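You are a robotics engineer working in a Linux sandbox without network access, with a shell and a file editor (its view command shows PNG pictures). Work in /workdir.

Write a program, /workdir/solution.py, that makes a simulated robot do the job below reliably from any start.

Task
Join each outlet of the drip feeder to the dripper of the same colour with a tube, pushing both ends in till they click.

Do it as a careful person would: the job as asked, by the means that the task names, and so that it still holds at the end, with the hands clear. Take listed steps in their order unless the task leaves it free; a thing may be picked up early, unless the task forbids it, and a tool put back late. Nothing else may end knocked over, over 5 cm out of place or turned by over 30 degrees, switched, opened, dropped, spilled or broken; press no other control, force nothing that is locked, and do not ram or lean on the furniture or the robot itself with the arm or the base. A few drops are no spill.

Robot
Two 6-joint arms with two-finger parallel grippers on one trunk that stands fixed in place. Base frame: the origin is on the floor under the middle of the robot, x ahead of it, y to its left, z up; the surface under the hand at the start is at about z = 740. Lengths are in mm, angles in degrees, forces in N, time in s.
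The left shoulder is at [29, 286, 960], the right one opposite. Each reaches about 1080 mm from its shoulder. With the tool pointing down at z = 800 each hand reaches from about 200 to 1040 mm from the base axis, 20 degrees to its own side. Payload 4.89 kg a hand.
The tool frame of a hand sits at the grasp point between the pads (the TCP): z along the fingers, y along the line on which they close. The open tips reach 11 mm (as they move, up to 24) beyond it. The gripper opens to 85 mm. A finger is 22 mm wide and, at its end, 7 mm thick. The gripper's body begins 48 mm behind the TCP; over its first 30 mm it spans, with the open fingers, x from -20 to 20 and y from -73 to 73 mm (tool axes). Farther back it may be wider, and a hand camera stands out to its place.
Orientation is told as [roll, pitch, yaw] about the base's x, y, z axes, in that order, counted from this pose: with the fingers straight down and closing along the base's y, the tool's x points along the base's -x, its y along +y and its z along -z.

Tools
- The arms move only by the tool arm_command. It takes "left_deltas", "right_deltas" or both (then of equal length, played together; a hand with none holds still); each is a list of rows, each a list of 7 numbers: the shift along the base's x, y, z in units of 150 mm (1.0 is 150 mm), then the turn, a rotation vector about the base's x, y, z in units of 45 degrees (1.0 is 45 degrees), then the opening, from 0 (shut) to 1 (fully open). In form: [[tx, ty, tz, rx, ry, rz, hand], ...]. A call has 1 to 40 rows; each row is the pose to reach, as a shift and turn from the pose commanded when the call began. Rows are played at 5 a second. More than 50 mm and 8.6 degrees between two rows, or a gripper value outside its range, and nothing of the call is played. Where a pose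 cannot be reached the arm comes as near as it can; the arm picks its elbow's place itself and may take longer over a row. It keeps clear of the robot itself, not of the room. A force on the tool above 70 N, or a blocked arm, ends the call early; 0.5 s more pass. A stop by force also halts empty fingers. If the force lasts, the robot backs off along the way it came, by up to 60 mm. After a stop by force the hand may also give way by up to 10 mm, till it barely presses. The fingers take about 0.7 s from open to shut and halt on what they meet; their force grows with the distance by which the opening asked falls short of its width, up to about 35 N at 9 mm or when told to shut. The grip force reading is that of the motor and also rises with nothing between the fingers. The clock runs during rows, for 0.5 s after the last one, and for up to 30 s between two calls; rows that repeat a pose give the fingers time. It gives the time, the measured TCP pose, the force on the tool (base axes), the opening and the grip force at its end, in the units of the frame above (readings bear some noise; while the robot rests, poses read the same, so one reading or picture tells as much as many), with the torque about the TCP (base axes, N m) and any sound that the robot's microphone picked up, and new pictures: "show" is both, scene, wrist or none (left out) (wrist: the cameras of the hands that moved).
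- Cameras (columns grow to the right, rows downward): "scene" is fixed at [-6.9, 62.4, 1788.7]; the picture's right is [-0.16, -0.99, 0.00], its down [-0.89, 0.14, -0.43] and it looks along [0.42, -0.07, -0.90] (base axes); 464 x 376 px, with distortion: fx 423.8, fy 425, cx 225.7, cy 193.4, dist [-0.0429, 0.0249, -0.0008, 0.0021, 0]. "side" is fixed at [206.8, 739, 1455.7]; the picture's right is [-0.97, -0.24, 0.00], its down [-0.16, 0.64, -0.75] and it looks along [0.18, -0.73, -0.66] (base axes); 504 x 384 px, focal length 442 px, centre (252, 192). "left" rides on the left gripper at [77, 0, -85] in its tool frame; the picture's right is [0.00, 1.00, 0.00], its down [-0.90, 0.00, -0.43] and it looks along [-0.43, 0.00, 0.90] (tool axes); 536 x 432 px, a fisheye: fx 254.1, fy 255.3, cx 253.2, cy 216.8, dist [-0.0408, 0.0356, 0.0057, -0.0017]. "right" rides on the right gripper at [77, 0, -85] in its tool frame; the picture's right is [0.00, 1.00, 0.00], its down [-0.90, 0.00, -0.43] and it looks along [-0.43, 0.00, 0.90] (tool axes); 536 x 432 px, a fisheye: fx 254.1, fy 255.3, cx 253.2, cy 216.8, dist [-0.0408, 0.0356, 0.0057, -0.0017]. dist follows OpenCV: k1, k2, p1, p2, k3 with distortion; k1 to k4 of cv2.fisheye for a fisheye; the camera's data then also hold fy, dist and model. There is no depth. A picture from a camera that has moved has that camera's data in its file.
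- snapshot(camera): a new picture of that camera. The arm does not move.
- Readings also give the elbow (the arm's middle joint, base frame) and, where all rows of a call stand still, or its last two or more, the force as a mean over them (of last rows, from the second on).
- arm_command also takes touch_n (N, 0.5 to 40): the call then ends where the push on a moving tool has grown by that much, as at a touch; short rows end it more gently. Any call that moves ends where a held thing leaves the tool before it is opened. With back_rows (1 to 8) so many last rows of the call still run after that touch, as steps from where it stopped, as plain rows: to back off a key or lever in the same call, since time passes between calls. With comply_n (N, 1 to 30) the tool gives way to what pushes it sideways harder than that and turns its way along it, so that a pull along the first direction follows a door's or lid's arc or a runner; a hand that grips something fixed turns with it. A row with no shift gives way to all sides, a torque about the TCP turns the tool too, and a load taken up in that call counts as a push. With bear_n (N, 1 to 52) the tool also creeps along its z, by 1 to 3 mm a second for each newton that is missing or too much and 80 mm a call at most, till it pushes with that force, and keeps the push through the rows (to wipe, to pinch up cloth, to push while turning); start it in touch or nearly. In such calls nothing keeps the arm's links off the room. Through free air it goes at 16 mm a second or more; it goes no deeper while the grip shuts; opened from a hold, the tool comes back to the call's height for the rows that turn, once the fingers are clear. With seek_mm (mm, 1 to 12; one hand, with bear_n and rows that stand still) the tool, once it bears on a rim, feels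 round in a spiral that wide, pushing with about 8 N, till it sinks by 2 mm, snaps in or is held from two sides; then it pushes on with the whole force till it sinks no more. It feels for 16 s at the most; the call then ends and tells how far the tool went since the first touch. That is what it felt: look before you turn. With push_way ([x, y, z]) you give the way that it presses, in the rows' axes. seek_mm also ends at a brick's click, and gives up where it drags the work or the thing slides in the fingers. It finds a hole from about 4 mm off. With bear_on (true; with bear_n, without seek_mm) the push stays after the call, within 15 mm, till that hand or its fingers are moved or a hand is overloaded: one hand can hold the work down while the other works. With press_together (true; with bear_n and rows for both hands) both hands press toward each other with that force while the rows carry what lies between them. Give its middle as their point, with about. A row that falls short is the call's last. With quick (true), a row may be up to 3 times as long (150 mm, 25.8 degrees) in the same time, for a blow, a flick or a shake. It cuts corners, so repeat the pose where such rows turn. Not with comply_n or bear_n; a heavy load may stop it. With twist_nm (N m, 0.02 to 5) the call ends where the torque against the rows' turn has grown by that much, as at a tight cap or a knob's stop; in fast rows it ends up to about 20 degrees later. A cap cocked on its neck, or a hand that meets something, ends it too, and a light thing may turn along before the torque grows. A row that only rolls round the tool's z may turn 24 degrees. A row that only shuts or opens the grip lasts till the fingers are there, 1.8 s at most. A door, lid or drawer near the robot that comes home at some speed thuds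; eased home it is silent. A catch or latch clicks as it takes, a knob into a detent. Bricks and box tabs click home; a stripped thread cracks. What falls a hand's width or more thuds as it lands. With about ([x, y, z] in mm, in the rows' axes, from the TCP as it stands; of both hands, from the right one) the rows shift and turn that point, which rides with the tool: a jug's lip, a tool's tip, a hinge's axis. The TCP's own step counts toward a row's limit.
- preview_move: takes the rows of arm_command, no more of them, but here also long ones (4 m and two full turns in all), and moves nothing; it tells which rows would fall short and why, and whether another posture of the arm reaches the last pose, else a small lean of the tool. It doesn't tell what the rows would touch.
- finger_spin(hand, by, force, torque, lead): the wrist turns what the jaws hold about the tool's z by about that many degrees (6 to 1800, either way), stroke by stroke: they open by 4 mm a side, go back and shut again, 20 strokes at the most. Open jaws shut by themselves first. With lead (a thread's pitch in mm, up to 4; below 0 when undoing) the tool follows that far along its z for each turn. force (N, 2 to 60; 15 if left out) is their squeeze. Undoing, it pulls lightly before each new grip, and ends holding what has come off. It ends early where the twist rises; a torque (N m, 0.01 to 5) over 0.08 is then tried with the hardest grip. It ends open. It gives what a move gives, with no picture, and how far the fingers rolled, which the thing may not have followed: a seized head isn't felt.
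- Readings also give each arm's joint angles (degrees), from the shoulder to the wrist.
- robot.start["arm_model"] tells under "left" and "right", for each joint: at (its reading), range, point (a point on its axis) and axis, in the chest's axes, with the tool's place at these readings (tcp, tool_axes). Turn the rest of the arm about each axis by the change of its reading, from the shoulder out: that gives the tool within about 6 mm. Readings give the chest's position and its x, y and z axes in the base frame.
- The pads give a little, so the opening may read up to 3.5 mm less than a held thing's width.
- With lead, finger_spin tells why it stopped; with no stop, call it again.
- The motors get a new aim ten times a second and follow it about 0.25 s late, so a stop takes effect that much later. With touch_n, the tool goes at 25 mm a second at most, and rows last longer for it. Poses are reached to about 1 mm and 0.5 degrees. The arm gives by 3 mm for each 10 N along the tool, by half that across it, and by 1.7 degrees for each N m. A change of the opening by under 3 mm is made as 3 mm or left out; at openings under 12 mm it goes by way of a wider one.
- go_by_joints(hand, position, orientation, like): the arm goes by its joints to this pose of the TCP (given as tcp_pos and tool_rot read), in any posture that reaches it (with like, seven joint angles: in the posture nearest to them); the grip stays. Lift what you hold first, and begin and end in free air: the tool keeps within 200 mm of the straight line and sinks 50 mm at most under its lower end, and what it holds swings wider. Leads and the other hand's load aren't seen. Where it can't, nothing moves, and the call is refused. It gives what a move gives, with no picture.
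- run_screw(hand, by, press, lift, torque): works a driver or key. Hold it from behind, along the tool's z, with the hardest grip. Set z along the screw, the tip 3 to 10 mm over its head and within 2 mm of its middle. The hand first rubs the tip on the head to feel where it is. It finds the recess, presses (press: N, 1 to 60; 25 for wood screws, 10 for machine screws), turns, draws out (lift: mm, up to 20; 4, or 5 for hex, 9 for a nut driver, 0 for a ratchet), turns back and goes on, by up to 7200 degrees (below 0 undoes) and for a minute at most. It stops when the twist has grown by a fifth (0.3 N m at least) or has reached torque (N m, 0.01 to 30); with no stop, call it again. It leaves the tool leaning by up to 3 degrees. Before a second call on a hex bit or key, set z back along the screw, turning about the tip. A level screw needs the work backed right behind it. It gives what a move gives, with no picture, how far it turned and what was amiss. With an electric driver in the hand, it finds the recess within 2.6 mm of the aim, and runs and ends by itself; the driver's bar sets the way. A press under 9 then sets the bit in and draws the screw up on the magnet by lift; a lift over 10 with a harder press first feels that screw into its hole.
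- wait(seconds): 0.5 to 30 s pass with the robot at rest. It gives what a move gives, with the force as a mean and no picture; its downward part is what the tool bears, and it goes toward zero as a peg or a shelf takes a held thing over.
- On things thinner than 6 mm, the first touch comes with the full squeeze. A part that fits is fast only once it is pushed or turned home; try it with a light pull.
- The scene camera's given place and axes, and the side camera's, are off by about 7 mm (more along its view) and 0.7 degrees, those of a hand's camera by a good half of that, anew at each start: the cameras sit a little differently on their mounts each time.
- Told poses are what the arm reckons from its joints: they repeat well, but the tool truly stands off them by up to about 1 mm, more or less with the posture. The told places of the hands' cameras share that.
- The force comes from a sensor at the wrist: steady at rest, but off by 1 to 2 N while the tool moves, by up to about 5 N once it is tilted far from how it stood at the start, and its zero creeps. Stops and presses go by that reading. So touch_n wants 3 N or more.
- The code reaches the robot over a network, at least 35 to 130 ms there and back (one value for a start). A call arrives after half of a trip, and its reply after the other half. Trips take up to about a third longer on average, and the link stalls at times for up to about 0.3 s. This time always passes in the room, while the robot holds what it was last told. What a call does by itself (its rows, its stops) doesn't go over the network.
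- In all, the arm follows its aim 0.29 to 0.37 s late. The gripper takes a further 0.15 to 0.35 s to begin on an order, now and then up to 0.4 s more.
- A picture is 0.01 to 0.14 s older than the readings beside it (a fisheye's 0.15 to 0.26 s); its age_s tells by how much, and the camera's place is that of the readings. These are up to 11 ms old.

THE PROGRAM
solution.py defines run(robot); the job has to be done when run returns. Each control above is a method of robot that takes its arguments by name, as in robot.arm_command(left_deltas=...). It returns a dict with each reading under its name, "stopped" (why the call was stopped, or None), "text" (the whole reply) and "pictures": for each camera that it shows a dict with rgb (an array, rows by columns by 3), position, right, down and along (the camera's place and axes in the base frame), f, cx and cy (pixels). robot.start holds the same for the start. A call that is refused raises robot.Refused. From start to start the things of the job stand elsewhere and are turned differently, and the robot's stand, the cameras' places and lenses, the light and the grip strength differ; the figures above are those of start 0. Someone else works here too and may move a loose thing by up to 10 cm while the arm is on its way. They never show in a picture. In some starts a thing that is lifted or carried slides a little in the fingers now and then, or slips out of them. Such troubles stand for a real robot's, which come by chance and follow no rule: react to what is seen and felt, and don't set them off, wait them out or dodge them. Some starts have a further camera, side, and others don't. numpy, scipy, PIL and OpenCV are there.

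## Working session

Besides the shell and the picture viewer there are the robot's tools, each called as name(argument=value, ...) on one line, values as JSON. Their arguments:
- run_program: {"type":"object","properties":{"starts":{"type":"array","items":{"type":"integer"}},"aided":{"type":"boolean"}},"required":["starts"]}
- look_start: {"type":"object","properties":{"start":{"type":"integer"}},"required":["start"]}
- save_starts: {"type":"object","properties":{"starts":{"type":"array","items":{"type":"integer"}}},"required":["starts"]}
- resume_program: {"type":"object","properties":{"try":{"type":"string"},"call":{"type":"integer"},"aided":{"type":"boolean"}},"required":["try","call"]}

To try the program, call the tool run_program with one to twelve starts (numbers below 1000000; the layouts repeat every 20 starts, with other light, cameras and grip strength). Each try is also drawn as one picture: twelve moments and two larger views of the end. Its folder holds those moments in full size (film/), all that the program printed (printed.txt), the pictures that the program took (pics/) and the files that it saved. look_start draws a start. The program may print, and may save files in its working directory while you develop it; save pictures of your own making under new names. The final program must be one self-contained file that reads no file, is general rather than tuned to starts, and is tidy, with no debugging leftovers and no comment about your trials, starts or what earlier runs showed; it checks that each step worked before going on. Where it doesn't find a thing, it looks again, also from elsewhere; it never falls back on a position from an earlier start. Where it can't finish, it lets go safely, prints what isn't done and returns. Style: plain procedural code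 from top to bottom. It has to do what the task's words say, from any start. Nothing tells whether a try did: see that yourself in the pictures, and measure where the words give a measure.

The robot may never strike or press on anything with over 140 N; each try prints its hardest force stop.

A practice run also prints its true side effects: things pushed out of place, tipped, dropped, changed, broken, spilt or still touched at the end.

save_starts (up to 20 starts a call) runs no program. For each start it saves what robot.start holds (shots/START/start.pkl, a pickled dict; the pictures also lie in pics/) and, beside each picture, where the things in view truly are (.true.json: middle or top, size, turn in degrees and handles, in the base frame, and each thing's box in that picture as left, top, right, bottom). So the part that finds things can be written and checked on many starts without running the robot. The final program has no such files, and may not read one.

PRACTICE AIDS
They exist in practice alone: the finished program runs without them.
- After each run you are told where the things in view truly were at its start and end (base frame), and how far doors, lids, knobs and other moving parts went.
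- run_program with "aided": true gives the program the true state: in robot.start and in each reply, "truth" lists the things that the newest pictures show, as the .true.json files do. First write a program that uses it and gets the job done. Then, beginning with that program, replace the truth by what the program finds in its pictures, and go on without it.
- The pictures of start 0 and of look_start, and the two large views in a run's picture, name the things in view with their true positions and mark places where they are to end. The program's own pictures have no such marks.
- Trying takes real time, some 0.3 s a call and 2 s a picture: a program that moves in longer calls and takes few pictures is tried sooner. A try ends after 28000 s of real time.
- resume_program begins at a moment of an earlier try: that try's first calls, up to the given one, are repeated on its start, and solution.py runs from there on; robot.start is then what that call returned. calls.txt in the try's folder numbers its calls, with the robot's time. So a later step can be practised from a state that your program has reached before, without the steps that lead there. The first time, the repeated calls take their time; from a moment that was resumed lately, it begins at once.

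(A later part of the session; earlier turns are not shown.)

```bash
cd /workdir && cat src/e_survey.py src/f_job.py
```

```text
# ---------------------------------------------------------------- the survey

CAMERA, GAZE = np.array([77.0, 0, -85]), np.array([-0.3, 0, 0.954])


def viewing(target, angles, reach):
    """The pose from which the hand's camera sees a target clear of the fingers."""
    return pose_with(CAMERA + reach * GAZE, target, angles)


def rest_pose(job, hand):
    return in_frame(job.room, np.array([-70, SIDE[hand] * 235, 250, 0, 0, 0.0]))


def rise(job, hand, height=170):
    """The hand's pose, taken up to a height over the mat at which it passes over everything."""
    return shifted(job.pose[hand], Z * max(0, job.room[2] + height - job.pose[hand][2]))


def go_rest(job, *hands):
    ways = {hand: [rise(job, hand), rest_pose(job, hand)] for hand in hands
            if distance(job.pose[hand], rest_pose(job, hand)) > 5}
    if ways:
        move(job, ways)


def survey_poses(job, hand):
    """Views from many sides, which show the sockets and tell how the camera sits on the hand."""
    s = SIDE[hand]
    shots = [([30, s * 285, 80], [0, 0, 0], 230), ([0, s * 90, 41], [-s * 40, 25, 0], 240),
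             ([0, s * 10, 41], [0, 30, 0], 210), ([0, s * 130, 50], [s * 40, 25, 0], 240),
             ([30, s * 260, 80], [80, 5, 0], 210), ([30, s * 260, 80], [15 + s * 15, -45, 0], 230)]
    return [in_frame(job.feeder, viewing(*shot)) for shot in shots]


def spot_feeder(job, table):
    """Find the feeder roughly from where the hands are, else from other places over the table."""
    for x, y in ((None, None), (480, 170), (600, 140), (380, 200)):
        if x is not None:
            move(job, {hand: [np.array([x, SIDE[hand] * y - 70, table + 380, 0, 0, 0])] for hand in HANDS})
        frame = find_feeder([look(job, hand) for hand in HANDS], table)
        if frame is not None:
            return frame
    raise RuntimeError("the feeder was not found")


def spot_drippers(job, hand):
    """Find the three drippers on a hand's side from above; gives them and the view."""
    for shift in ([0, 0, 0], [-40, -SIDE[hand] * 40, 40], [40, -SIDE[hand] * 30, 80]):
        move(job, {hand: [shifted(survey_poses(job, hand)[0], shift)]})
        view = look(job, hand)
        drippers = find_drippers(view, job.feeder, SIDE[hand])
        if drippers is not None:
            return drippers, view
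    raise RuntimeError(f"the {hand} drippers were not found")


def survey(job):
    """Find the feeder, the drippers, the wall, the cameras' offsets and which colours go together."""
    for hand in HANDS:
        view = make_view(job.robot.start["pictures"][hand], hand, np.zeros(6), 1)
        job.gains[hand] = white_gains(view, grid(np.arange(300, 700, 8.0), np.arange(-400, 400, 8.0), [TABLE])[:, :, 0])
    job.feeder = job.room = spot_feeder(job, TABLE)
    go_rest(job, *HANDS)
    rough, views, sightings, fronts, tops = {}, [], [], [], {}
    for hand in HANDS:
        rough[hand], tops[hand] = spot_drippers(job, hand)
    job.drippers = np.vstack([rough[hand] for hand in HANDS])
    job.wall = find_wall(tops["right"], job.feeder)
    for first, hand in zip((6, 9), HANDS):
        views.append(tops[hand])
        sightings += sightings_of(tops[hand], job.feeder, dict(enumerate(rough[hand], first)), 5)
        for number, pose in enumerate(survey_poses(job, hand)[1:]):
            if room_for(job, hand, [pose]) > 0:
                move(job, {hand: [pose]})
                views.append(look(job, hand))
                if number == 1:
                    fronts.append(views[-1])
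                    row = find_outlet_row(views[-1], job.feeder)
                    sightings += sightings_of(views[-1], job.feeder, dict(enumerate(row)), 11)
        go_rest(job, hand)
    for reach in (12, 4, None):
        job.offsets, job.feeder, job.drippers, miss = adjust_survey(views, sightings, job.feeder, job.drippers)
        note("survey", len(sightings), "miss %.2f" % miss, job.feeder, job.offsets)
        if reach:
            places = socket_places(job.feeder, job.drippers)
            sightings = [one for view in views for one in sightings_of(view, job.feeder, places, reach)]
    if len(sightings) < 30 or miss > 0.8 or not fronts:
        raise RuntimeError("the pictures of the sockets do not agree")
    job.room = job.feeder.copy()
    across = heading(job.feeder[3] + 90)
    outlets = np.mean([[socket_colour(view, place, across, Z) for place in to_base(job.feeder, OUTLETS)] for view in fronts], 0)
    drippers = np.array([socket_colour(tops[HANDS[k // 3]], place, X, Y) for k, place in enumerate(job.drippers)])
    job.outlet_for = linear_sum_assignment(distance(drippers[:, None], outlets) ** 2)[1]
    note("drippers", to_frame(job.feeder, job.drippers).round(1).tolist(), job.outlet_for, "wall", job.wall - job.feeder[1])


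# ---------------------------------------------------------------- which plugs belong together

def same_plug(a, b):
    return distance(a[:3], b[:3]) < 8 and abs(wrapped(a[3] - b[3])) < 25


def look_over(job):
    """Sort the loose plugs into those of unused tubes (job.tubes) and those left over."""
    go_rest(job, *HANDS)
    views = [look(job, hand) for hand in HANDS]
    points = job.room[:3] + grid(np.arange(-300, 140, 1.5), np.arange(-540, 540, 1.5), [GRIP_RADIUS])[:, :, 0]
    green, black = mat_maps(views, points, job.seated)
    plugs = job.loose = spot_plugs(green, black, points)
    fits = np.array([follow_tube(black, points, plug, plugs) for plug in plugs]).reshape(len(plugs), len(plugs))
    fits = (fits + fits.T) / 2
    for a, b in job.tubes:
        fits += np.outer([same_plug(a, plug) for plug in plugs], [same_plug(b, plug) for plug in plugs])
    np.fill_diagonal(fits, 0)
    job.tubes, left = [], set(range(len(plugs)))
    said = []
    while fits.max(initial=0) > 0.75:
        pair = np.unravel_index(fits.argmax(), fits.shape)
        said.append(float(round(fits.max(), 2)))
        job.tubes.append([plugs[k] for k in pair])
        fits[list(pair)] = fits[:, list(pair)] = 0
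        left -= set(pair)
    job.robot.snapshot(camera="scene")
    show_map(job, green, black, points, [plugs[k] for k in left])
    note("over", len(plugs), "plugs", said, "left", [local(job, plugs[k]) for k in left])
    return [plugs[k] for k in left]


# ---------------------------------------------------------------- picking up a plug

FINGER_HEEL = np.array([11.0, 0, 24])


def shoulder_in_hand(lean):
    """Where a plug's shoulder sits in the tool when it is taken off the mat with this lean."""
    return FINGER_HEEL + heading(180, lean) * (22 * np.cos(np.radians(lean)) + 2) + heading(180, lean - 90) * 5.7


def plug_box(plug, back):
    if abs(plug[4]) > 60:
        return np.r_[plug[:3], 0], np.array([-7, -7, 0]), np.array([7, 7, back])
    return plug[:4], np.array([-back, -6.5, -6.5]), np.array([0, 6.5, 6.5])


def plug_boxes(job, but=None):
    others = [plug for plug in job.loose if but is None or distance(plug[:3], but[:3]) > 10]
    return [plug_box(plug, 60) for plug in job.seated] + [plug_box(plug, GRIP) for plug in others]


def grasp_pose(job, plug, lean, roll, yaw):
    pose = pose_with(shoulder_in_hand(lean), plug[:3], [yaw + wrapped(plug[3] - yaw), lean + plug[4], roll])
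    return shifted(pose, Z * max(0, job.room[2] + 0.8 - balls_at(pose)[~BULK, 2].min()))


def plan_grasp(job, hands, plug, leans):
    """The first hand, lean, roll and yaw with which there is room to take a plug."""
    boxes = plug_boxes(job, plug)
    for roll in (0, 5, -5, 10, -10):
        for lean in leans:
            if gap_to_boxes(balls_at(grasp_pose(job, plug, lean, roll, 0)), fixture_boxes(job) + boxes) < 3:
                continue
            for hand in hands:
                for yaw in sorted((plug[3] - 360, plug[3], plug[3] + 360), key=abs)[:2]:
                    pose = grasp_pose(job, plug, lean, roll, yaw)
                    if room_for(job, hand, [rise(job, hand), shifted(pose, 140 * Z), pose], boxes) > 2:
                        return hand, lean, roll, yaw
    return None


def nudge(job, hand, shift, stride=5.0, **options):
    """Shift the pose that the hand aims at, whether or not it is free to follow."""
    count = int(np.linalg.norm(shift) / stride) + 1
    rows = [[float(value) for value in (*shift * k / count / 150, 0, 0, 0, job.grip[hand])] for k in range(1, count + 1)]
    return take_in(job, job.robot.arm_command(**{hand + "_deltas": rows}, **options))


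def spot_near(job, view, guess):
    points = plug_point(guess, -GRIP / 2) + grid(*[np.arange(-60, 60.0, 1.5)] * 2, [0])[:, :, 0]
    plugs = spot_plugs(*mat_maps([view], points, job.seated), points)
    return min(plugs, key=lambda plug: distance(plug[:3], guess[:3]), default=None)


def pick(job, hands, plug, leans):
    """Take a plug by its grip; gives the hand, with the plug's place in it in job.held."""
    plan = plan_grasp(job, hands, plug, leans)
    note("pick", local(job, plug), plan)
    if plan is None:
        raise RuntimeError("there is no room to take a plug")
    hand, lean, roll, yaw = plan
    job.grip[hand] = OPEN
    hover = shifted(grasp_pose(job, plug, lean, roll, yaw), 75 * Z)
    asides = [shifted(hover, heading(yaw + 90) * aside + 25 * Z) for aside in (65, -65)]
    aside = max(asides, key=lambda pose: room_for(job, hand, [shifted(pose, 40 * Z), pose, hover], plug_boxes(job)))
    move(job, {hand: [rise(job, hand), shifted(aside, 40 * Z), aside]})
    views = [look(job, hand)]
    move(job, {hand: [hover]})
    views.append(look(job, hand))
    plug, match = fit_plug(views, plug, [6, 6, 6, 15, 15])
    plug, match = fit_plug(views, plug, [6, 6, 6, 15, 15])
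    note("  fit", local(job, plug), "match %.2f" % match, truth_near(job, plug))
    if match < 0.7:
        raise RuntimeError("a plug was not where it had been seen")
    flat = abs(plug[4]) < 8 and abs(plug_point(plug, -GRIP / 2)[2] - job.room[2] - GRIP_RADIUS) < 3.5
    if flat:
        plug[2], plug[4] = job.room[2] + GRIP_RADIUS, 0
        plug, match = fit_plug(views, plug, [6, 6, 0.01, 15, 0.01])
    pose = grasp_pose(job, plug, lean, roll, yaw)
    move(job, {hand: [shifted(pose, 40 * Z), shifted(pose, 12 * Z)]})
    if flat:
        before = job.reply[hand + "_force"][2]
        aim = pose[2] - 3.5
        nudge(job, hand, np.r_[pose[:2], aim] - job.pose[hand][:3], 8)
        note("  touch", (job.pose[hand] - pose).round(1), "F %.1f" % (job.reply[hand + "_force"][2] - before))
        if job.reply[hand + "_force"][2] - before > 3 and job.pose[hand][2] < pose[2] + 0.5:
            plug[2] += job.pose[hand][2] + 0.8 - pose[2]
        nudge(job, hand, Z * (job.pose[hand][2] + 0.8 - aim))
    else:
        move(job, {hand: [pose]}, 8)
    set_grip(job, hand, SHUT)
    shoulder = (plug[:3] - job.pose[hand][:3]) @ tool_axes(job.pose[hand])
    job.held = np.r_[shoulder * [1, 0, 1], 180, job.pose[hand][4] - plug[4]]
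    note("  grip", job.reply[hand + "_width"], job.reply[hand + "_gripper_force"], "held", job.held.round(1), "y %.1f" % shoulder[1])
    if not holds_plug(job, hand):
        raise RuntimeError("the fingers missed a plug")
    move(job, {hand: [shifted(job.pose[hand], 35 * Z)]}, 25)
    see_held(job, hand, look(job, hand))
    return hand


def holds_plug(job, hand):
    return 10.5 < job.reply[hand + "_width"] < 15


def see_held(job, hand, view):
    """Where the plug shows between the fingers, in tool axes."""
    axes = tool_axes(job.pose[hand])
    own = SimpleNamespace(lens=view.lens, rgb=view.rgb, place=(view.place - job.pose[hand][:3]) @ axes, axes=view.axes @ axes)
    plug, match = fit_plug([own], job.held, [2, 2, 2, 3, 5])
    note("  seen held", (plug - job.held).round(1), "match %.2f" % match, truth_held(job, hand))
    return plug, match


# ---------------------------------------------------------------- pushing a plug home

def tip_in_hand(job):
    return plug_point(job.held, BARB)


def push_home(job, hand, socket, way, angles):
    """Push the held plug into a socket till it clicks, feeling round for the hole if need be."""
    def depth():
        return (job.pose[hand][:3] + tool_axes(job.pose[hand]) @ tip_in_hand(job) - socket) @ way

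    def load():
        return (before - job.reply[hand + "_force"]) @ way

    def where():
        off = job.pose[hand][:3] + tool_axes(job.pose[hand]) @ tip_in_hand(job) - socket
        force = job.reply[hand + "_force"] - before
        return "depth %.1f over %.1f side %.1f F %.1f %.1f %.1f" % (off @ way, off @ over, off @ aside, -force @ way, force @ over, force @ aside), job.reply.get("heard"), job.reply["stopped"]

    aside = heading(angles[0] + 90)
    over = np.cross(way, aside)
    start = pose_with(tip_in_hand(job), socket - 4 * way, angles)
    move(job, {hand: [start]}, 15)
    before = np.array(job.reply[hand + "_force"])
    for u, v in ((0, 0), (2.5, 0), (-2.5, 0), (0, 2.5), (0, -2.5), (5, 0), (-5, 0)):
        nudge(job, hand, start[:3] + u * over + v * aside - job.pose[hand][:3])
        nudge(job, hand, 10 * way, 3)
        note("  probe", u, v, *where())
        if depth() > 3.3:
            break
        nudge(job, hand, -10 * way)
    else:
        return False
    pushed = 6
    for further in (7, 3, 3, 3):
        pushed += further
        reply = nudge(job, hand, further * way, 3)
        note("  push", pushed, *where())
        if reply.get("heard") or load() > 40:
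            break
    nudge(job, hand, (depth() - 0.5 - pushed) * way)
    note("  eased", *where())
    return bool(reply.get("heard"))


def plug_into_dripper(job, hand, number):
    dripper, lean = job.drippers[number], job.held[4]
    boxes, yaw = plug_boxes(job, job.pose[hand]), job.pose[hand][3]
    plans = []
    for azimuth in range(-20, 101, 15):
        angles = [azimuth, lean - 90, 0]
        front = to_base(job.feeder, [-45, to_frame(job.feeder, dripper)[1], 0])
        for height in (135, 175):
            way = [pose_with(job.held[:3], job.pose[hand][:3] * [1, 1, 0] + (job.room[2] + height - 35) * Z, [yaw, lean - 25, 0]),
                   pose_with(job.held[:3], front + height * Z, [azimuth, lean - 75, 0]),
                   pose_with(tip_in_hand(job), dripper + 35 * Z, angles)]
            end = pose_with(tip_in_hand(job), dripper - 10 * Z, angles)
            if gap_to_boxes(balls_at(end), fixture_boxes(job) + boxes) > 6:
                room = room_for(job, hand, way + [end], boxes)
                plans.append((min(room, 9) - abs(azimuth - yaw) / 100 - height / 100, room, way, angles))
                if room > 9:
                    break
    _, room, way, angles = max(plans, key=lambda plan: plan[0])
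    note("dripper", number, angles, "room %.0f" % room, "height", round(way[1][2] - job.room[2]))
    move(job, {hand: way}, 35)
    view = look(job, hand)
    see_held(job, hand, view)
    seen, clarity = find_socket(view, dripper, X, Y, DRIPPER_RADII, 8)
    note("  socket", ((seen - dripper) @ turn(Z, angles[0])).round(1), "clarity %.2f" % clarity)
    if clarity > 0.04 and distance(seen, dripper) < 3:
        dripper = seen
    if not push_home(job, hand, dripper, -Z, angles):
        raise RuntimeError("a plug did not go into its dripper")
    job.seated.append(np.r_[dripper + 2 * Z, 0, -90])
    let_go(job, hand)


def let_go(job, hand):
    set_grip(job, hand, OPEN)
    move(job, {hand: [shifted(job.pose[hand], -70 * tool_axes(job.pose[hand])[:, 2])]}, 30)


def hold_feeder(job, hand, y):
    """Press down on the feeder's top, as nearly in line with an outlet as there is room for."""
    s = SIDE[hand]
    for aside, x, tilt, roll in ((20, 75, -15, 15), (40, 75, -15, 20), (60, 70, -10, 25), (90, 65, 0, 30), (120, 55, 5, 35), (160, 50, 10, 40)):
        place = np.array([x, np.clip(y + s * aside, -42, 105), FEEDER_SIZE[2]])
        pose = in_frame(job.feeder, pose_with(24 * Z, place + 5 * Z, [0, tilt, -s * roll]))
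        way = [shifted(pose, 80 * Z), shifted(pose, 10 * Z)]
        room = room_for(job, hand, way)
        if room > 3 and joints_for(job, hand, shifted(pose, -12 * Z), job.joints[hand]) is not None:
            break
    else:
        raise RuntimeError("there is no room to hold the feeder")
    job.grip[hand] = SHUT
    move(job, {hand: way})
    before = np.array(job.reply[hand + "_force"])
    nudge(job, hand, -20 * Z, 5, touch_n=6)
    axis = tool_axes(pose)[:, 2]
    for _ in range(2):
        missing = 40 - (job.reply[hand + "_force"] - before)[2]
        nudge(job, hand, 0.15 * missing * (axis * -axis[2] - Z), 6)
    note("  hold F", (job.reply[hand + "_force"] - before).round(1), "z %.1f" % (job.pose[hand][2] - pose[2]), place, tilt, roll, "room %.0f" % room)


def plug_into_outlet(job, hand, number):
    lean, holder = job.held[4], OTHER[hand]
    y = OUTLETS[number][1]
    boxes = plug_boxes(job, job.pose[hand])
    ahead = in_frame(job.feeder, pose_with(tip_in_hand(job), [-20, y, OUTLETS[number][2]], [0, lean, 0]))
    for height in (10, 40, 80, 120):
        for back in (15, 50):
            via = shifted(ahead, height * Z - back * heading(job.feeder[3]))
            way = [np.r_[job.pose[hand][:2], via[2], job.pose[hand][3:]], via, ahead]
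            room = room_for(job, hand, way, boxes)
            if room > 2:
                break
        if room > 2:
            break
    note("outlet", number, height, back, "room %.0f" % room)
    move(job, {hand: way}, 30)
    places = to_base(job.feeder, OUTLETS)
    outlet, way = places[number], heading(job.feeder[3])
    angles = [job.feeder[3], lean, 0]
    view = look(job, hand)
    see_held(job, hand, view)
    seen, clarity = find_socket(view, outlet, heading(job.feeder[3] + 90), Z, OUTLET_RADII, 8)
    note("  socket", ((seen - outlet) @ turn(Z, angles[0])).round(1), "clarity %.2f" % clarity)
    hold_feeder(job, holder, y)
    if not push_home(job, hand, outlet, way, angles):
        raise RuntimeError("a plug did not go into its outlet")
    note("  holder", job.reply[holder + "_force"])
    job.seated.append(np.r_[outlet - 2 * way, job.feeder[3], 0])
    job.used.add(number)
    let_go(job, hand)
    nudge(job, holder, 60 * Z, 20)


# ---------------------------------------------------------------- the job

def join(job, number, x, y, hands):
    look_over(job)
    plug = min((plug for tube in job.tubes for plug in tube), key=lambda plug: distance(to_frame(job.room, plug[:3])[:2], [x, y]))
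    hand = pick(job, hands, plug, [15, 25, 8])
    plug_into_outlet(job, hand, job.outlet_for[number])
    checkpoint(job)
    finish(job, number)


def finish(job, number):
    hand = HANDS[number // 3]
    left = look_over(job)
    pick(job, [hand], left[0], [32, 36, 28])
    plug_into_dripper(job, hand, number)
    checkpoint(job)
```

```bash
cd /workdir && cat src/z_dev.py main.py dev.py w2.py; ls runs | tail -30; nproc
```

```text
import pickle, time, traceback
np.set_printoptions(suppress=True, precision=1, linewidth=200)
DEV = SimpleNamespace(calls=0, job=None, maps=0)
def note(*a):
    print("%5.0f" % DEV.job.reply["t"], *[x.round(1) if isinstance(x, np.ndarray) else x for x in a])
def local(job, plug):
    return np.r_[to_frame(job.room, plug[:3]), plug[3] - job.room[3], plug[4]].round(1).tolist()
def truth_near(job, plug):
    th = DEV.truth
    if not th: return ""
    th = th["things"] if isinstance(th, dict) else th
    c = [t for t in th if t["name"] == "tube end"]
    if not c: return ""
    t = min(c, key=lambda t: distance(t["centre"], plug_point(plug, -9)))
    a = heading(*plug[3:]); s = heading(plug[3] + 90)
    d = (np.array(t["centre"]) - plug_point(plug, -9)) @ np.c_[a, s, np.cross(a, s)]
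    if np.linalg.norm(d) > 20: return "(no truth)"
    return "TRUE %s tilt %s" % (d.round(1), t.get("tilt"))
def truth_held(job, hand):
    p = job.pose[hand]
    return truth_near(job, np.r_[p[:3] + tool_axes(p) @ job.held[:3], p[3], p[4] - job.held[4]])
def show_map(job, g, b, P, left):
    im = np.dstack([255-b*300-g*200, 255-b*300, 255-b*300-g*255]).clip(0, 255).astype(np.uint8).copy()
    c = lambda p: tuple(int(a) for a in ((p[:2]-P[0, 0, :2])/1.5)[::-1])
    for k, t in enumerate(job.tubes):
        for p in t: cv2.arrowedLine(im, c(plug_point(p, -30)), c(plug_point(p, 12)), (255, 0, 0), 1); cv2.putText(im, str(k), c(plug_point(p, 16)), 0, .4, (255, 0, 0))
    for p in left: cv2.arrowedLine(im, c(plug_point(p, -30)), c(plug_point(p, 12)), (0, 0, 255), 2)
    cv2.imwrite("map_%04d.png" % job.reply["t"], im)
class Counted:
    def __init__(s, robot): s.robot = robot; s.start = robot.start; s.Refused = robot.Refused
    def __getattr__(s, name):
        def call(**k):
            DEV.calls += 1
            r = getattr(s.robot, name)(**k)
            if r.get("truth"): DEV.truth = r["truth"]
            return r
        return call
DEV.truth = None
def checkpoint(job):
    d = {k: v for k, v in vars(job).items() if k != "robot"}
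    pickle.dump((DEV.calls, d), open("state_%03d.pkl" % DEV.calls, "wb"))
    note("checkpoint call", DEV.calls)
def restore(robot):
    import glob
    for path in sorted(glob.glob("/workdir/runs/*/state_*.pkl"), reverse=True):
        calls, d = pickle.load(open(path, "rb"))
        r = d["reply"]
        if abs(r["t"] - robot.start["t"]) < 3 and all(distance(r[h + "_tcp_pos"], robot.start[h + "_tcp_pos"]) < 0.8 for h in HANDS):
            DEV.calls = calls
            job = DEV.job = SimpleNamespace(**d); job.robot = Counted(robot)
            note("restored", path)
            return job
    raise SystemExit("no state")
def things(name):
    th = DEV.truth; th = th["things"] if isinstance(th, dict) else th
    return [t for t in th if t["name"] == name]
def run(robot):
    job = DEV.job = new_job(Counted(robot)); DEV.truth = robot.start["truth"]
    hand = "left"
    ends = np.array([t["centre"] for t in things("tube end")])
    mid = ends[np.abs(ends[:, 1] - np.median(ends[:, 1])) < 60]
    c = mid[np.argsort(mid[:, 0])[1]]
    def nearest(c):
        job.robot.snapshot(camera=hand)
        return min(things("tube end"), key=lambda t: distance(t["centre"], c))
    def rel(tag):
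        p = job.pose[hand]; t = nearest(p[:3] + tool_axes(p) @ [0, 0, 22])
        note(tag, (np.array(t["centre"]) - p[:3]) @ tool_axes(p), "tilt", t["tilt"], "yaw", t["yaw"], "w", job.reply[hand + "_width"])
    try:
        at = lambda c: pose_with(shoulder_in_hand(15), c + [0, 9, 0.5], [90, 15, 0])
        move(job, {hand: [shifted(at(c), 150 * Z), shifted(at(c), 70 * Z)]})
        c2 = np.array(nearest(c)["centre"])
        now = np.array([t["centre"] for t in things("tube end")])
        note("moved", c2 - c, "gone", [e.tolist() for e in ends if distance(now, e).min() > 3 and distance(e, c) < 200])
        p = at(c2)
        move(job, {hand: [shifted(p, 30 * Z), p]}, 25)
        set_grip(job, hand, SHUT)
        rel("grip")
        for k, (s, a) in enumerate((([0, 0, 60], [90, 15, 0]), ([40, -120, 110], [20, 15, 0]), ([0, 100, 130], [70, -50, 0]), ([0, 0, 40], [90, 15, 0]))):
            move(job, {hand: [np.r_[p[:3] + s, a]]}, 30)
            rel("carry")
    except Exception as e:
        note(repr(e)[:200])
import glob, json, pickle, sys
import numpy as np, cv2
exec(''.join(open(f).read() for f in sorted(glob.glob('/workdir/src/[a-y]_*.py'))))
def pic(f):
    c=json.load(open(f[:-4]+'.json')); c['rgb']=cv2.imread(f)[:,:,::-1].copy(); return c
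def start(i): return pickle.load(open(f'/workdir/shots/{i}/start.pkl','rb'))
def true_frames():
    import kin
    return [np.r_[o,y] for o,y in kin.frames()]
def save(name,ims,cols=1,sc=1):
    ims=[np.clip(i,0,255).astype(np.uint8) for i in ims]
    ims=[i if i.ndim==3 else np.dstack([i]*3) for i in ims]
    h=max(i.shape[0] for i in ims); w=max(i.shape[1] for i in ims)
    ims=[np.pad(i,((0,h-i.shape[0]+2),(0,w-i.shape[1]+2),(0,0))) for i in ims]
    while len(ims)%cols: ims.append(ims[0]*0)
    im=np.vstack([np.hstack(ims[i:i+cols]) for i in range(0,len(ims),cols)])
    cv2.imwrite(name,cv2.resize(im[:,:,::-1],None,fx=sc,fy=sc,interpolation=cv2.INTER_CUBIC if sc>=1 else cv2.INTER_AREA))
def fake_job(i,F=None):
    F=F or true_frames()
    job=new_job(SimpleNamespace(start=start(i))); job.feeder=job.room=F[i]
    job.drippers=to_base(F[i],[[30,s*y,80.5] for s in (1,-1) for y in (207,287,367)])
    v=make_view(job.reply['pictures']['right'],'right',np.zeros(6),np.ones(3))
    job.wall=find_wall(make_view(v.lens,'right',np.zeros(6),white_gains(v,grid(np.arange(300,700,8.),np.arange(-400,400,8.),[740])[:,:,0])),F[i])
    if i==10: job.wall=F[i][1]-570
    return job
def teleport(job,hand,stops):
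    for p in steps(job.pose[hand],stops,60,12):
        q=joints_for(job,hand,p,job.joints[hand])
        if q is None: return False
        job.joints[hand]=q; job.pose[hand]=p
    return True
from dev import *
CAM_AXES=np.array([[0,1,0],[-0.9,0,-0.43],[-0.43,0,0.9]]); CAM_AXES=unit(CAM_AXES)
def jobof(run):
    return SimpleNamespace(**pickle.load(open(sorted(glob.glob(f'runs/{run}/state_*.pkl'))[0],'rb'))[1])
def own_view(job,f):
    hand=f.split('_')[-1][:-4]
    v=make_view(pic(f),hand,job.offsets[hand],job.gains[hand])
    # tool pose from the told camera
    r0=job.reply
    p0=start(0)['pictures'][hand]; s0=start(0)
    A=Rotation.from_euler('xyz',s0[hand+'_tool_rot'],degrees=True).as_matrix()@np.diag([-1,1,-1])
    ax=np.array([p0['right'],p0['down'],p0['along']])@A; pl=(np.array(p0['position'])-s0[hand+'_tcp_pos'])@A
    T=np.linalg.solve(v.told[1],ax)  # base<-tool
    tcp=v.told[0]-T@pl
    return SimpleNamespace(lens=v.lens,rgb=v.rgb,place=(v.place-tcp)@T,axes=v.axes@T,T=T,tcp=tcp,full=v)
def heldpics(run):
    job=jobof(run); out=[]
    for f in sorted(glob.glob(f'runs/{run}/pics/*_left.png')+glob.glob(f'runs/{run}/pics/*_right.png')):
        o=own_view(job,f)
        u,v=project(o,[-2,0,24]).astype(int)
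        a=greens(o)[0][v-12:v+6,u-5:u+6]
        if np.median(a)>0.15 and o.tcp[2]<900 and o.tcp[2]>790: out.append((f,o))
    return out
if __name__=='__main__':
    ims=[]
    for run in ('009_start0','009_start2','010_start0','012_start2'):
        for f,o in heldpics(run):
            tilt=np.degrees(np.arccos(-o.T[2,2]))
            if tilt<45 and o.tcp[2]>830: continue
            u,v=project(o,[-2,0,24]).astype(int)
            s=np.s_[v-40:v+55,u-22:u+22]
            r,g,b=cv2.split(cv2.GaussianBlur(o.rgb,(0,0),0.7))
            a=(g-r)/(g+r+.05); c=(g-b)/(g+b+.05)
            im=np.hstack([255*np.clip(o.rgb[s],0,1)**.7,np.dstack([128+400*a[s]]*3),np.dstack([128+600*c[s]]*3)])
            im=cv2.resize(im,None,fx=2.1,fy=2.1,interpolation=cv2.INTER_NEAREST).clip(0,255).astype(np.uint8)
            cv2.putText(im,run[1:3]+' '+f.split('/')[-1][:5],(2,14),0,.5,(255,0,0),1); ims.append(im)
    print(len(ims)); save('v/a.png',ims[:24],5)
def timed(run):
    import re
    ts=[float(t) for t in re.findall(r'([\d.]+) s snapshot',open(f'runs/{run}/calls.txt').read())]
    fs=[f for f in sorted(glob.glob(f'runs/{run}/pics/*.png')) if '/000_' not in f]
    n=min(len(ts),len(fs))
    return [(t,f) for t,f in zip(ts[-n:],fs[-n:]) if 'scene' not in f and 'side' not in f]
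002_start0
003_start0
004_start0
004_start20
005_start0
006_start0
006_start7
007_start0
008_start0
008_start2
009_start0
009_start2
010_start0
011_start0
012_start2
013_start1
013_start11
013_start12
013_start14
013_start3
013_start4
013_start5
013_start6
013_start8
013_start9
2
```

View /workdir/start0/pics/000_scene.png

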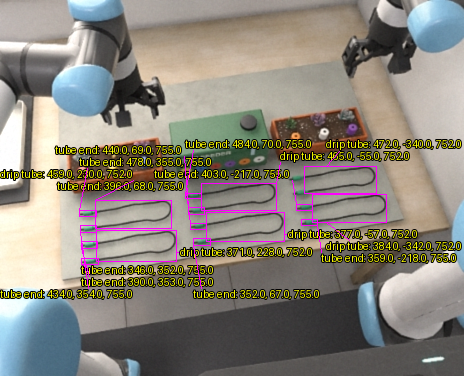

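```bash
cd /workdir && ls runs/012_start2 runs/012_start2/film runs/012_start2/pics | head -100; cat runs/012_start2/printed.txt | cut -c1-220 | head -90
```

```text
runs/012_start2:
calls.txt
film
film.png
map_0155.png
map_0203.png
map_0251.png
map_0300.png
map_0347.png
pics
printed.txt
solution.py
state_141.pkl
state_177.pkl
state_213.pkl
state_243.pkl

runs/012_start2/film:
00_0s.png
01_24s.png
02_43s.png
03_75s.png
04_97s.png
05_119s.png
06_153s.png
07_179s.png
08_217s.png
09_268s.png
10_304s.png
11_350s.png

runs/012_start2/pics:
132_left.json
132_left.png
134_right.json
134_right.png
135_scene.json
135_scene.png
138_left.json
138_left.png
142_left.json
142_left.png
149_left.json
149_left.png
153_left.json
153_left.png
171_left.json
171_left.png
173_right.json
173_right.png
174_scene.json
174_scene.png
177_left.json
177_left.png
180_left.json
180_left.png
188_left.json
188_left.png
191_left.json
191_left.png
210_left.json
210_left.png
212_right.json
212_right.png
213_scene.json
213_scene.png
216_right.json
216_right.png
219_right.json
219_right.png
227_right.json
227_right.png
230_right.json
230_right.png
249_left.json
249_left.png
251_right.json
251_right.png
252_scene.json
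252_scene.png
255_right.json
255_right.png
258_right.json
258_right.png
266_right.json
266_right.png
269_right.json
269_right.png
281_left.json
281_left.png
283_right.json
283_right.png
284_scene.json
284_scene.png
  148 restored /workdir/runs/009_start2/state_106.pkl
  156 over 10 plugs [1.96, 1.95, 1.93, 1.89, 1.87] left []
  156 pick [-189.8, 100.2, 6.5, 92.1, 0.0] ('left', 15, 0, np.float64(90.0))
  167   fit [-189.5, 102.3, 4.1, 89.1, -5.6] match 0.91 
  170   touch [-0.5  0.5 -1.7  0.2  0.4 -0.2] F 4.7
  172   grip 12.7 41.9 held [-12.2  -0.   24.7 180.   15.3] y -0.3
  175   seen held [-1.   0.3  0.7 -0.7  5.8] match 0.87 
  175 outlet 4 10 15 room 11
  180   seen held [-0.3  0.8 -2.  -0.4 -2.8] match 0.83 
  180   socket [0.  0.6 0.2] clarity 0.23
  188   hold F [-5.6 -7.4 32.7] z -2.7 [ 75.  40. 120.] -15 15 room 7
  192   probe 0 0 depth 4.3 over -0.2 side 0.2 F 4.5 1.4 0.3 None None
  193   push 13 depth 8.3 over -0.1 side -0.2 F 12.7 2.3 3.4 None None
  194   push 16 depth 12.8 over -0.0 side -0.1 F 8.3 1.3 1.5 snap None
  195   eased depth 12.9 over 0.0 side -0.1 F -2.0 0.6 0.1 None None
  195   holder [-6.8, -7.6, 33.4]
  199 checkpoint call 141
  204 over 9 plugs [1.95, 1.95, 1.9, 1.88] left [[-82.3, 153.2, 6.5, 77.1, 0.0]]
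  204 pick [-82.3, 153.2, 6.5, 77.1, 0.0] ('left', 32, 0, np.float64(75.0))
  214   fit [-80.4, 155.1, 5.9, 73.6, -3.7] match 0.87 
  217   touch [ 0.7 -0.2 -1.6 -0.1 -0.1 -0.1] F 4.4
  220   grip 12.7 42.1 held [ -9.5   0.   30.3 180.   31.8] y 1.0
  222   seen held [-0.4  0.5 -0.6 -1.5  3.9] match 0.82 
  222 dripper 0 [55, np.float64(-58.19987128143228), 0] room 10 height 164
  229   seen held [ 3.  -0.4  1.4  2.  14.9] match 0.77 
  229   socket [ 0.5 -0.1  0. ] clarity 0.61
  233   probe 0 0 depth 1.8 over 0.0 side -0.3 F 10.8 -0.5 2.1 None None
  236   probe 2.5 0 depth 1.5 over 2.5 side -0.7 F 10.5 -0.3 1.7 None None
  240   probe -2.5 0 depth 4.2 over -2.8 side -0.1 F 4.3 -1.0 0.6 None None
  242   push 13 depth 8.5 over -2.6 side 0.2 F 11.8 -0.5 1.7 None None
  243   push 16 depth 13.1 over -2.5 side -0.2 F 8.5 -0.7 2.3 snap None
  244   eased depth 13.1 over -2.5 side -0.2 F -2.3 0.6 0.4 None None
  246 checkpoint call 177
  252 over 8 plugs [1.96, 1.95, 1.89, 1.88] left []
  252 pick [-57.8, -184.7, 6.5, 92.1, 0.0] ('right', 15, 0, np.float64(90.0))
  262   fit [-57.7, -184.5, 4.1, 89.3, -4.3] match 0.93 
  265   touch [ 0.5 -0.4 -1.8 -0.1  0.2  0. ] F 4.0
  268   grip 12.7 41.7 held [-13.3   0.   24.6 180.   15.2] y 0.5
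  270   seen held [-0.4 -0.6  0.9  0.9  5.2] match 0.81 
  270 outlet 0 10 15 room 32
  275   seen held [-1.6  0.1  1.4 -1.3  2.1] match 0.88 
  275   socket [-0.   0.1  0.3] clarity 0.83
  282   hold F [-4.6 11.6 28.3] z -2.6 [ 70. -40. 120.] -10 25 room 5
  286   probe 0 0 depth 4.7 over -1.6 side -0.2 F 6.1 1.3 0.1 None None
  288   push 13 depth 6.7 over -1.9 side 0.0 F 21.6 3.3 0.1 None None
  289   push 16 depth 8.1 over -2.0 side -0.2 F 24.7 4.8 -2.5 None None
  290   push 19 depth 13.5 over -1.4 side -0.4 F 19.7 5.0 -4.3 snap None
  291   eased depth 13.4 over -1.2 side -0.4 F 1.9 1.0 -1.9 None None
  291   holder [-2.3, 10.8, 27.5]
  295 checkpoint call 213
  300 over 7 plugs [1.89, 1.88, 0.95] left [[-139.8, -36.2, 6.5, 84.6, 0.0]]
  300 pick [-139.8, -36.2, 6.5, 84.6, 0.0] ('right', 32, 0, np.float64(82.5))
  312   fit [-138.5, -35.7, 4.2, 82.2, -4.8] match 0.90 
  316   touch [ 0.1 -0.2 -1.7  0.3  0.   0.1] F 2.6
  318   grip 12.7 41.9 held [-10.1  -0.   29.2 180.   31.9] y -0.1
  321   seen held [ 0.4 -0.5  2.   0.2  3.3] match 0.67 
  321 dripper 4 [100, np.float64(-58.09991560057826), 0] room 10 height 163
  330   seen held [ 3.6 -0.9  6.2 -0.2 15.5] match 0.70 
  330   socket [-0.5 -0.3  0. ] clarity 1.39
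  334   probe 0 0 depth 4.7 over 0.5 side 0.2 F 3.5 1.4 1.1 None None
  336   push 13 depth 6.9 over 0.5 side 0.1 F 15.9 2.4 4.5 None None
  337   push 16 depth 11.2 over 0.5 side 0.3 F 11.1 2.4 3.1 snap None
  338   eased depth 11.2 over 0.5 side 0.4 F 2.2 2.3 0.8 None None
  341 checkpoint call 243
  347 over 6 plugs [1.95, 1.9, 1.87] left []
  347 pick [-189.9, -185.0, 6.5, 92.1, 0.0] None
Traceback (most recent call last):
  File "solution.py", line 1069, in run
    join(job, *spec)
    ~~~~^^^^^^^^^^^^
  File "solution.py", line 995, in join
    hand = pick(job, hands, plug, [15, 25, 8])
  File "solution.py", line 797, in pick
    raise RuntimeError("there is no room to take a plug")
RuntimeError: there is no room to take a plug
```

View /workdir/runs/012_start2/film.png

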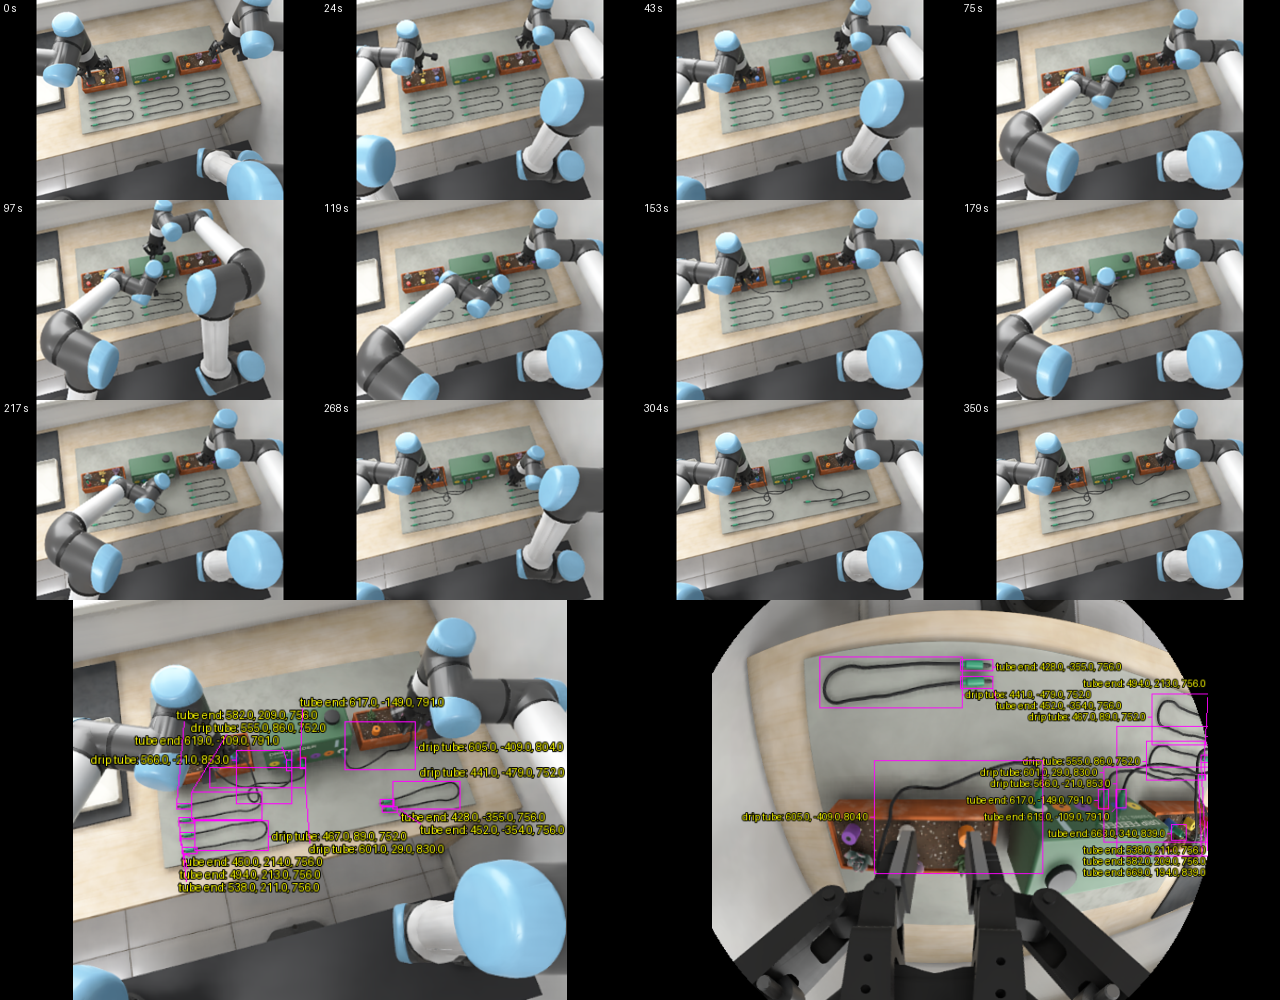

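View /workdir/runs/012_start2/map_0347.png

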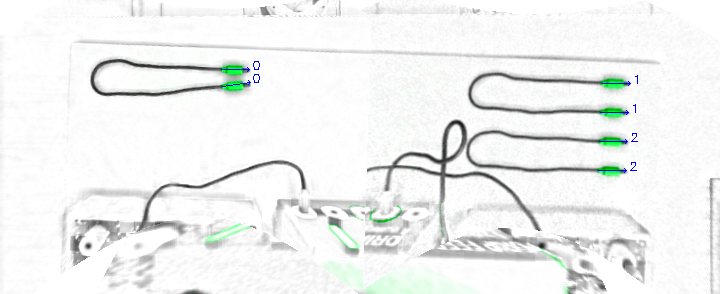

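```bash
cd /workdir && cat w5.py; echo ------; cat w4.py | head -40; echo -----; cat runs/012_start2/calls.txt | sed -n 108,150p | cut -c1-150
```

```text
from w2 import *
import re,os,sys,dev
def silh(eye, ways, plug, blur, parts):
    axis, to_plug = heading(*plug[3:]), plug[:3] - eye
    cosine, normal = ways @ axis, np.cross(ways, axis)
    sine = np.linalg.norm(normal, axis=1) + 1e-6
    aside = np.abs(normal @ to_plug) / sine
    along = (cosine * (ways @ to_plug) - axis @ to_plug) / sine
    depth = -np.inf
    for radius, front, back in parts:
        bulge = np.sqrt(np.maximum(radius ** 2 - aside ** 2, 0)) * np.abs(cosine)
        depth = np.maximum(depth, np.minimum(radius - aside, bulge + np.minimum(front*sine-along, along + back * sine)))
    return 0.5 + 0.5 * np.tanh(depth / blur)
cases=[];held=[]
for run in ('009_start0','009_start2','010_start0','011_start0','012_start2'):
    log=open(f'runs/{run}/printed.txt').read(); job=jobof(run); T=timed(run)
    for t,p in re.findall(r'(\d+)   fit \[(.*?)\]',log):
        p=np.array(p.split(','),float); fs=[f for tt,f in T if tt<float(t)+.6][-2:]
        vs=[own_view(job,f).full for f in fs]
        g=np.r_[to_base(job.room,[p[0],p[1],6]),p[3]+job.room[3],0]
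        cases.append((vs,g))
    grips=[(float(t),np.array(h.split(),float)) for t,h in re.findall(r'(\d+)   grip .*?held \[(.*?)\]',log)]
    for t,f in T:
        if not any(abs(float(x)-t)<1.0 for x in re.findall(r'(\d+)   socket',log)): continue
        h=[g for tt,g in grips if tt<t][-1]; o=own_view(job,f)
        A=turn(Z,h[3])@turn(Y,-h[4]); o.place=(o.place-h[:3])@A; o.axes=o.axes@A; held.append(o)
for parts in ([(6.5,0,22),(3.75,0,30)],[(6.5,0,22),(3.75,0,26)],[(6.2,0,22),(3.75,0,26)],[(6.2,0,21),(3.9,0,26)],[(6.0,0,22),(3.75,0,27)],[(6.2,-1,22),(3.75,0,26)]):
    dev.silhouette=lambda e,w,p,b: silh(e,w,p,b,parts)
    R=[]
    for vs,g in cases:
        p,m=fit_plug(vs,g,[6,6,6,15,15]); R.append([p[2]-755.5,p[4],(p[:3]-g[:3])@heading(g[3]),m])
    R=np.array(R); print(parts,'z,pitch,along,m',R.mean(0).round(2),R.std(0).round(2))
    for name,sh,sel in (('outlet',plug_share,1),('dripper',held_share,0)):
        H=[]
        for o in held:
            if (-o.T[2,2]>0.7)!=sel: continue
            p,m=fit_plug([o],np.zeros(5),[0.02,3,3,0.05,3],sh); H.append([plug_point(p,12)[2],p[4],m])
        H=np.array(H); print('    ',name,'tip',H[:,0].round(1),'pitch %.1f+-%.1f m %.2f'%(H[:,1].mean(),H[:,1].std(),H[:,2].mean()))
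------
from w2 import *
import re,os
def outline(o,p,K,org):
    a=heading(*p[3:]); s=heading(p[3]+90); u=np.cross(a,s); an=np.linspace(0,2*np.pi,30)[:,None]
    return [((project(o,plug_point(p,al)+r*(np.cos(an)*s+np.sin(an)*u))-org+0.5)*K).astype(np.int32) for al,r in ((0,6.5),(-22,6.5),(-30,3.75),(12,2.5))]
ims=[]
for run in ('009_start0','009_start2','010_start0','011_start0','012_start2'):
    log=open(f'runs/{run}/printed.txt').read()
    grips=[(float(t),np.array(h.split(),float)) for t,h in re.findall(r'(\d+)   grip .*?held \[(.*?)\]',log)]
    job=jobof(run)
    for t,f in timed(run):
        if not any(abs(float(x)-t)<1.0 for x in re.findall(r'(\d+)   socket',log)): continue
        h=[g for tt,g in grips if tt<t][-1]
        o=own_view(job,f)
        if -o.T[2,2]>0.7 and len(ims)>8: continue
        u,v=project(o,[-2,0,24]).astype(int); K=5; org=np.array([u-20,v-36])
        im=255*np.clip(o.rgb[v-36:v+54,u-20:u+20],0,1)**.7
        im=cv2.resize(im,None,fx=K,fy=K,interpolation=cv2.INTER_CUBIC).clip(0,255).astype(np.uint8).copy()
        cv2.polylines(im,outline(o,h,K,org),False,(255,255,0),1)
        cv2.putText(im,run[1:3]+' %d'%t,(2,14),0,.5,(255,0,0),1); ims.append(im)
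save('v/a.png',ims,6)
-----
108 154.2 s wait
109 154.3 s snapshot
110 155.5 s wait
111 155.6 s snapshot
112 158.3 s snapshot
113 162.7 s arm_command
114 163.8 s wait
115 163.9 s snapshot
116 165.8 s arm_command
117 166.9 s wait
118 167.0 s snapshot
119 168.8 s arm_command
120 170.0 s arm_command
121 170.9 s arm_command
122 172.4 s arm_command
123 173.5 s arm_command
124 174.6 s wait
125 174.7 s snapshot
126 179.0 s arm_command
127 180.2 s wait
128 180.3 s snapshot
129 183.9 s arm_command
130 185.6 s arm_command
131 186.7 s arm_command
132 187.6 s arm_command
133 189.5 s arm_command
134 190.4 s arm_command
135 191.9 s arm_command
136 193.2 s arm_command
137 194.3 s arm_command
138 195.2 s arm_command
139 196.5 s arm_command
140 197.8 s arm_command
141 199.3 s arm_command
142 201.6 s arm_command
143 202.7 s wait
144 202.8 s snapshot
145 203.9 s wait
146 203.9 s snapshot
147 206.1 s snapshot
148 210.1 s arm_command
149 211.2 s wait
150 211.2 s snapshot
```

```bash
cd /workdir && cp -r src src_old && sed -i 's/for parts in (.*/for parts in ([(6.5,0,22),(3.75,0,28)],[(6.3,0,22),(3.75,0,28)]):/' w5.py && time python3 w5.py
```

```text
[(6.5, 0, 22), (3.75, 0, 28)] z,pitch,along,m [ 0.14 -0.5  -0.73  0.9 ] [0.64 1.52 0.15 0.02]
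     outlet tip [ 0.6  0.1 -0.9 -0.4 -1.8 -1.4 -0.3 -0.1 -1.  -2.3 -0. ] pitch 0.3+-1.9 m 0.87
     dripper tip [ 2.4  3.4  4.8 -0.1  0.6  2. ] pitch 3.3+-1.3 m 0.84
[(6.3, 0, 22), (3.75, 0, 28)] z,pitch,along,m [ 0.54  0.58 -0.8   0.9 ] [0.66 1.55 0.16 0.02]
     outlet tip [ 0.  -0.4 -1.  -0.6 -2.5 -1.8 -0.9 -0.6 -1.3 -2.7 -0.6] pitch -0.7+-1.9 m 0.88
     dripper tip [ 1.8  2.9  4.3 -0.7  0.1  1.5] pitch 1.9+-1.3 m 0.83
real	0m15.802s
user	0m14.046s
sys	0m1.708s
```

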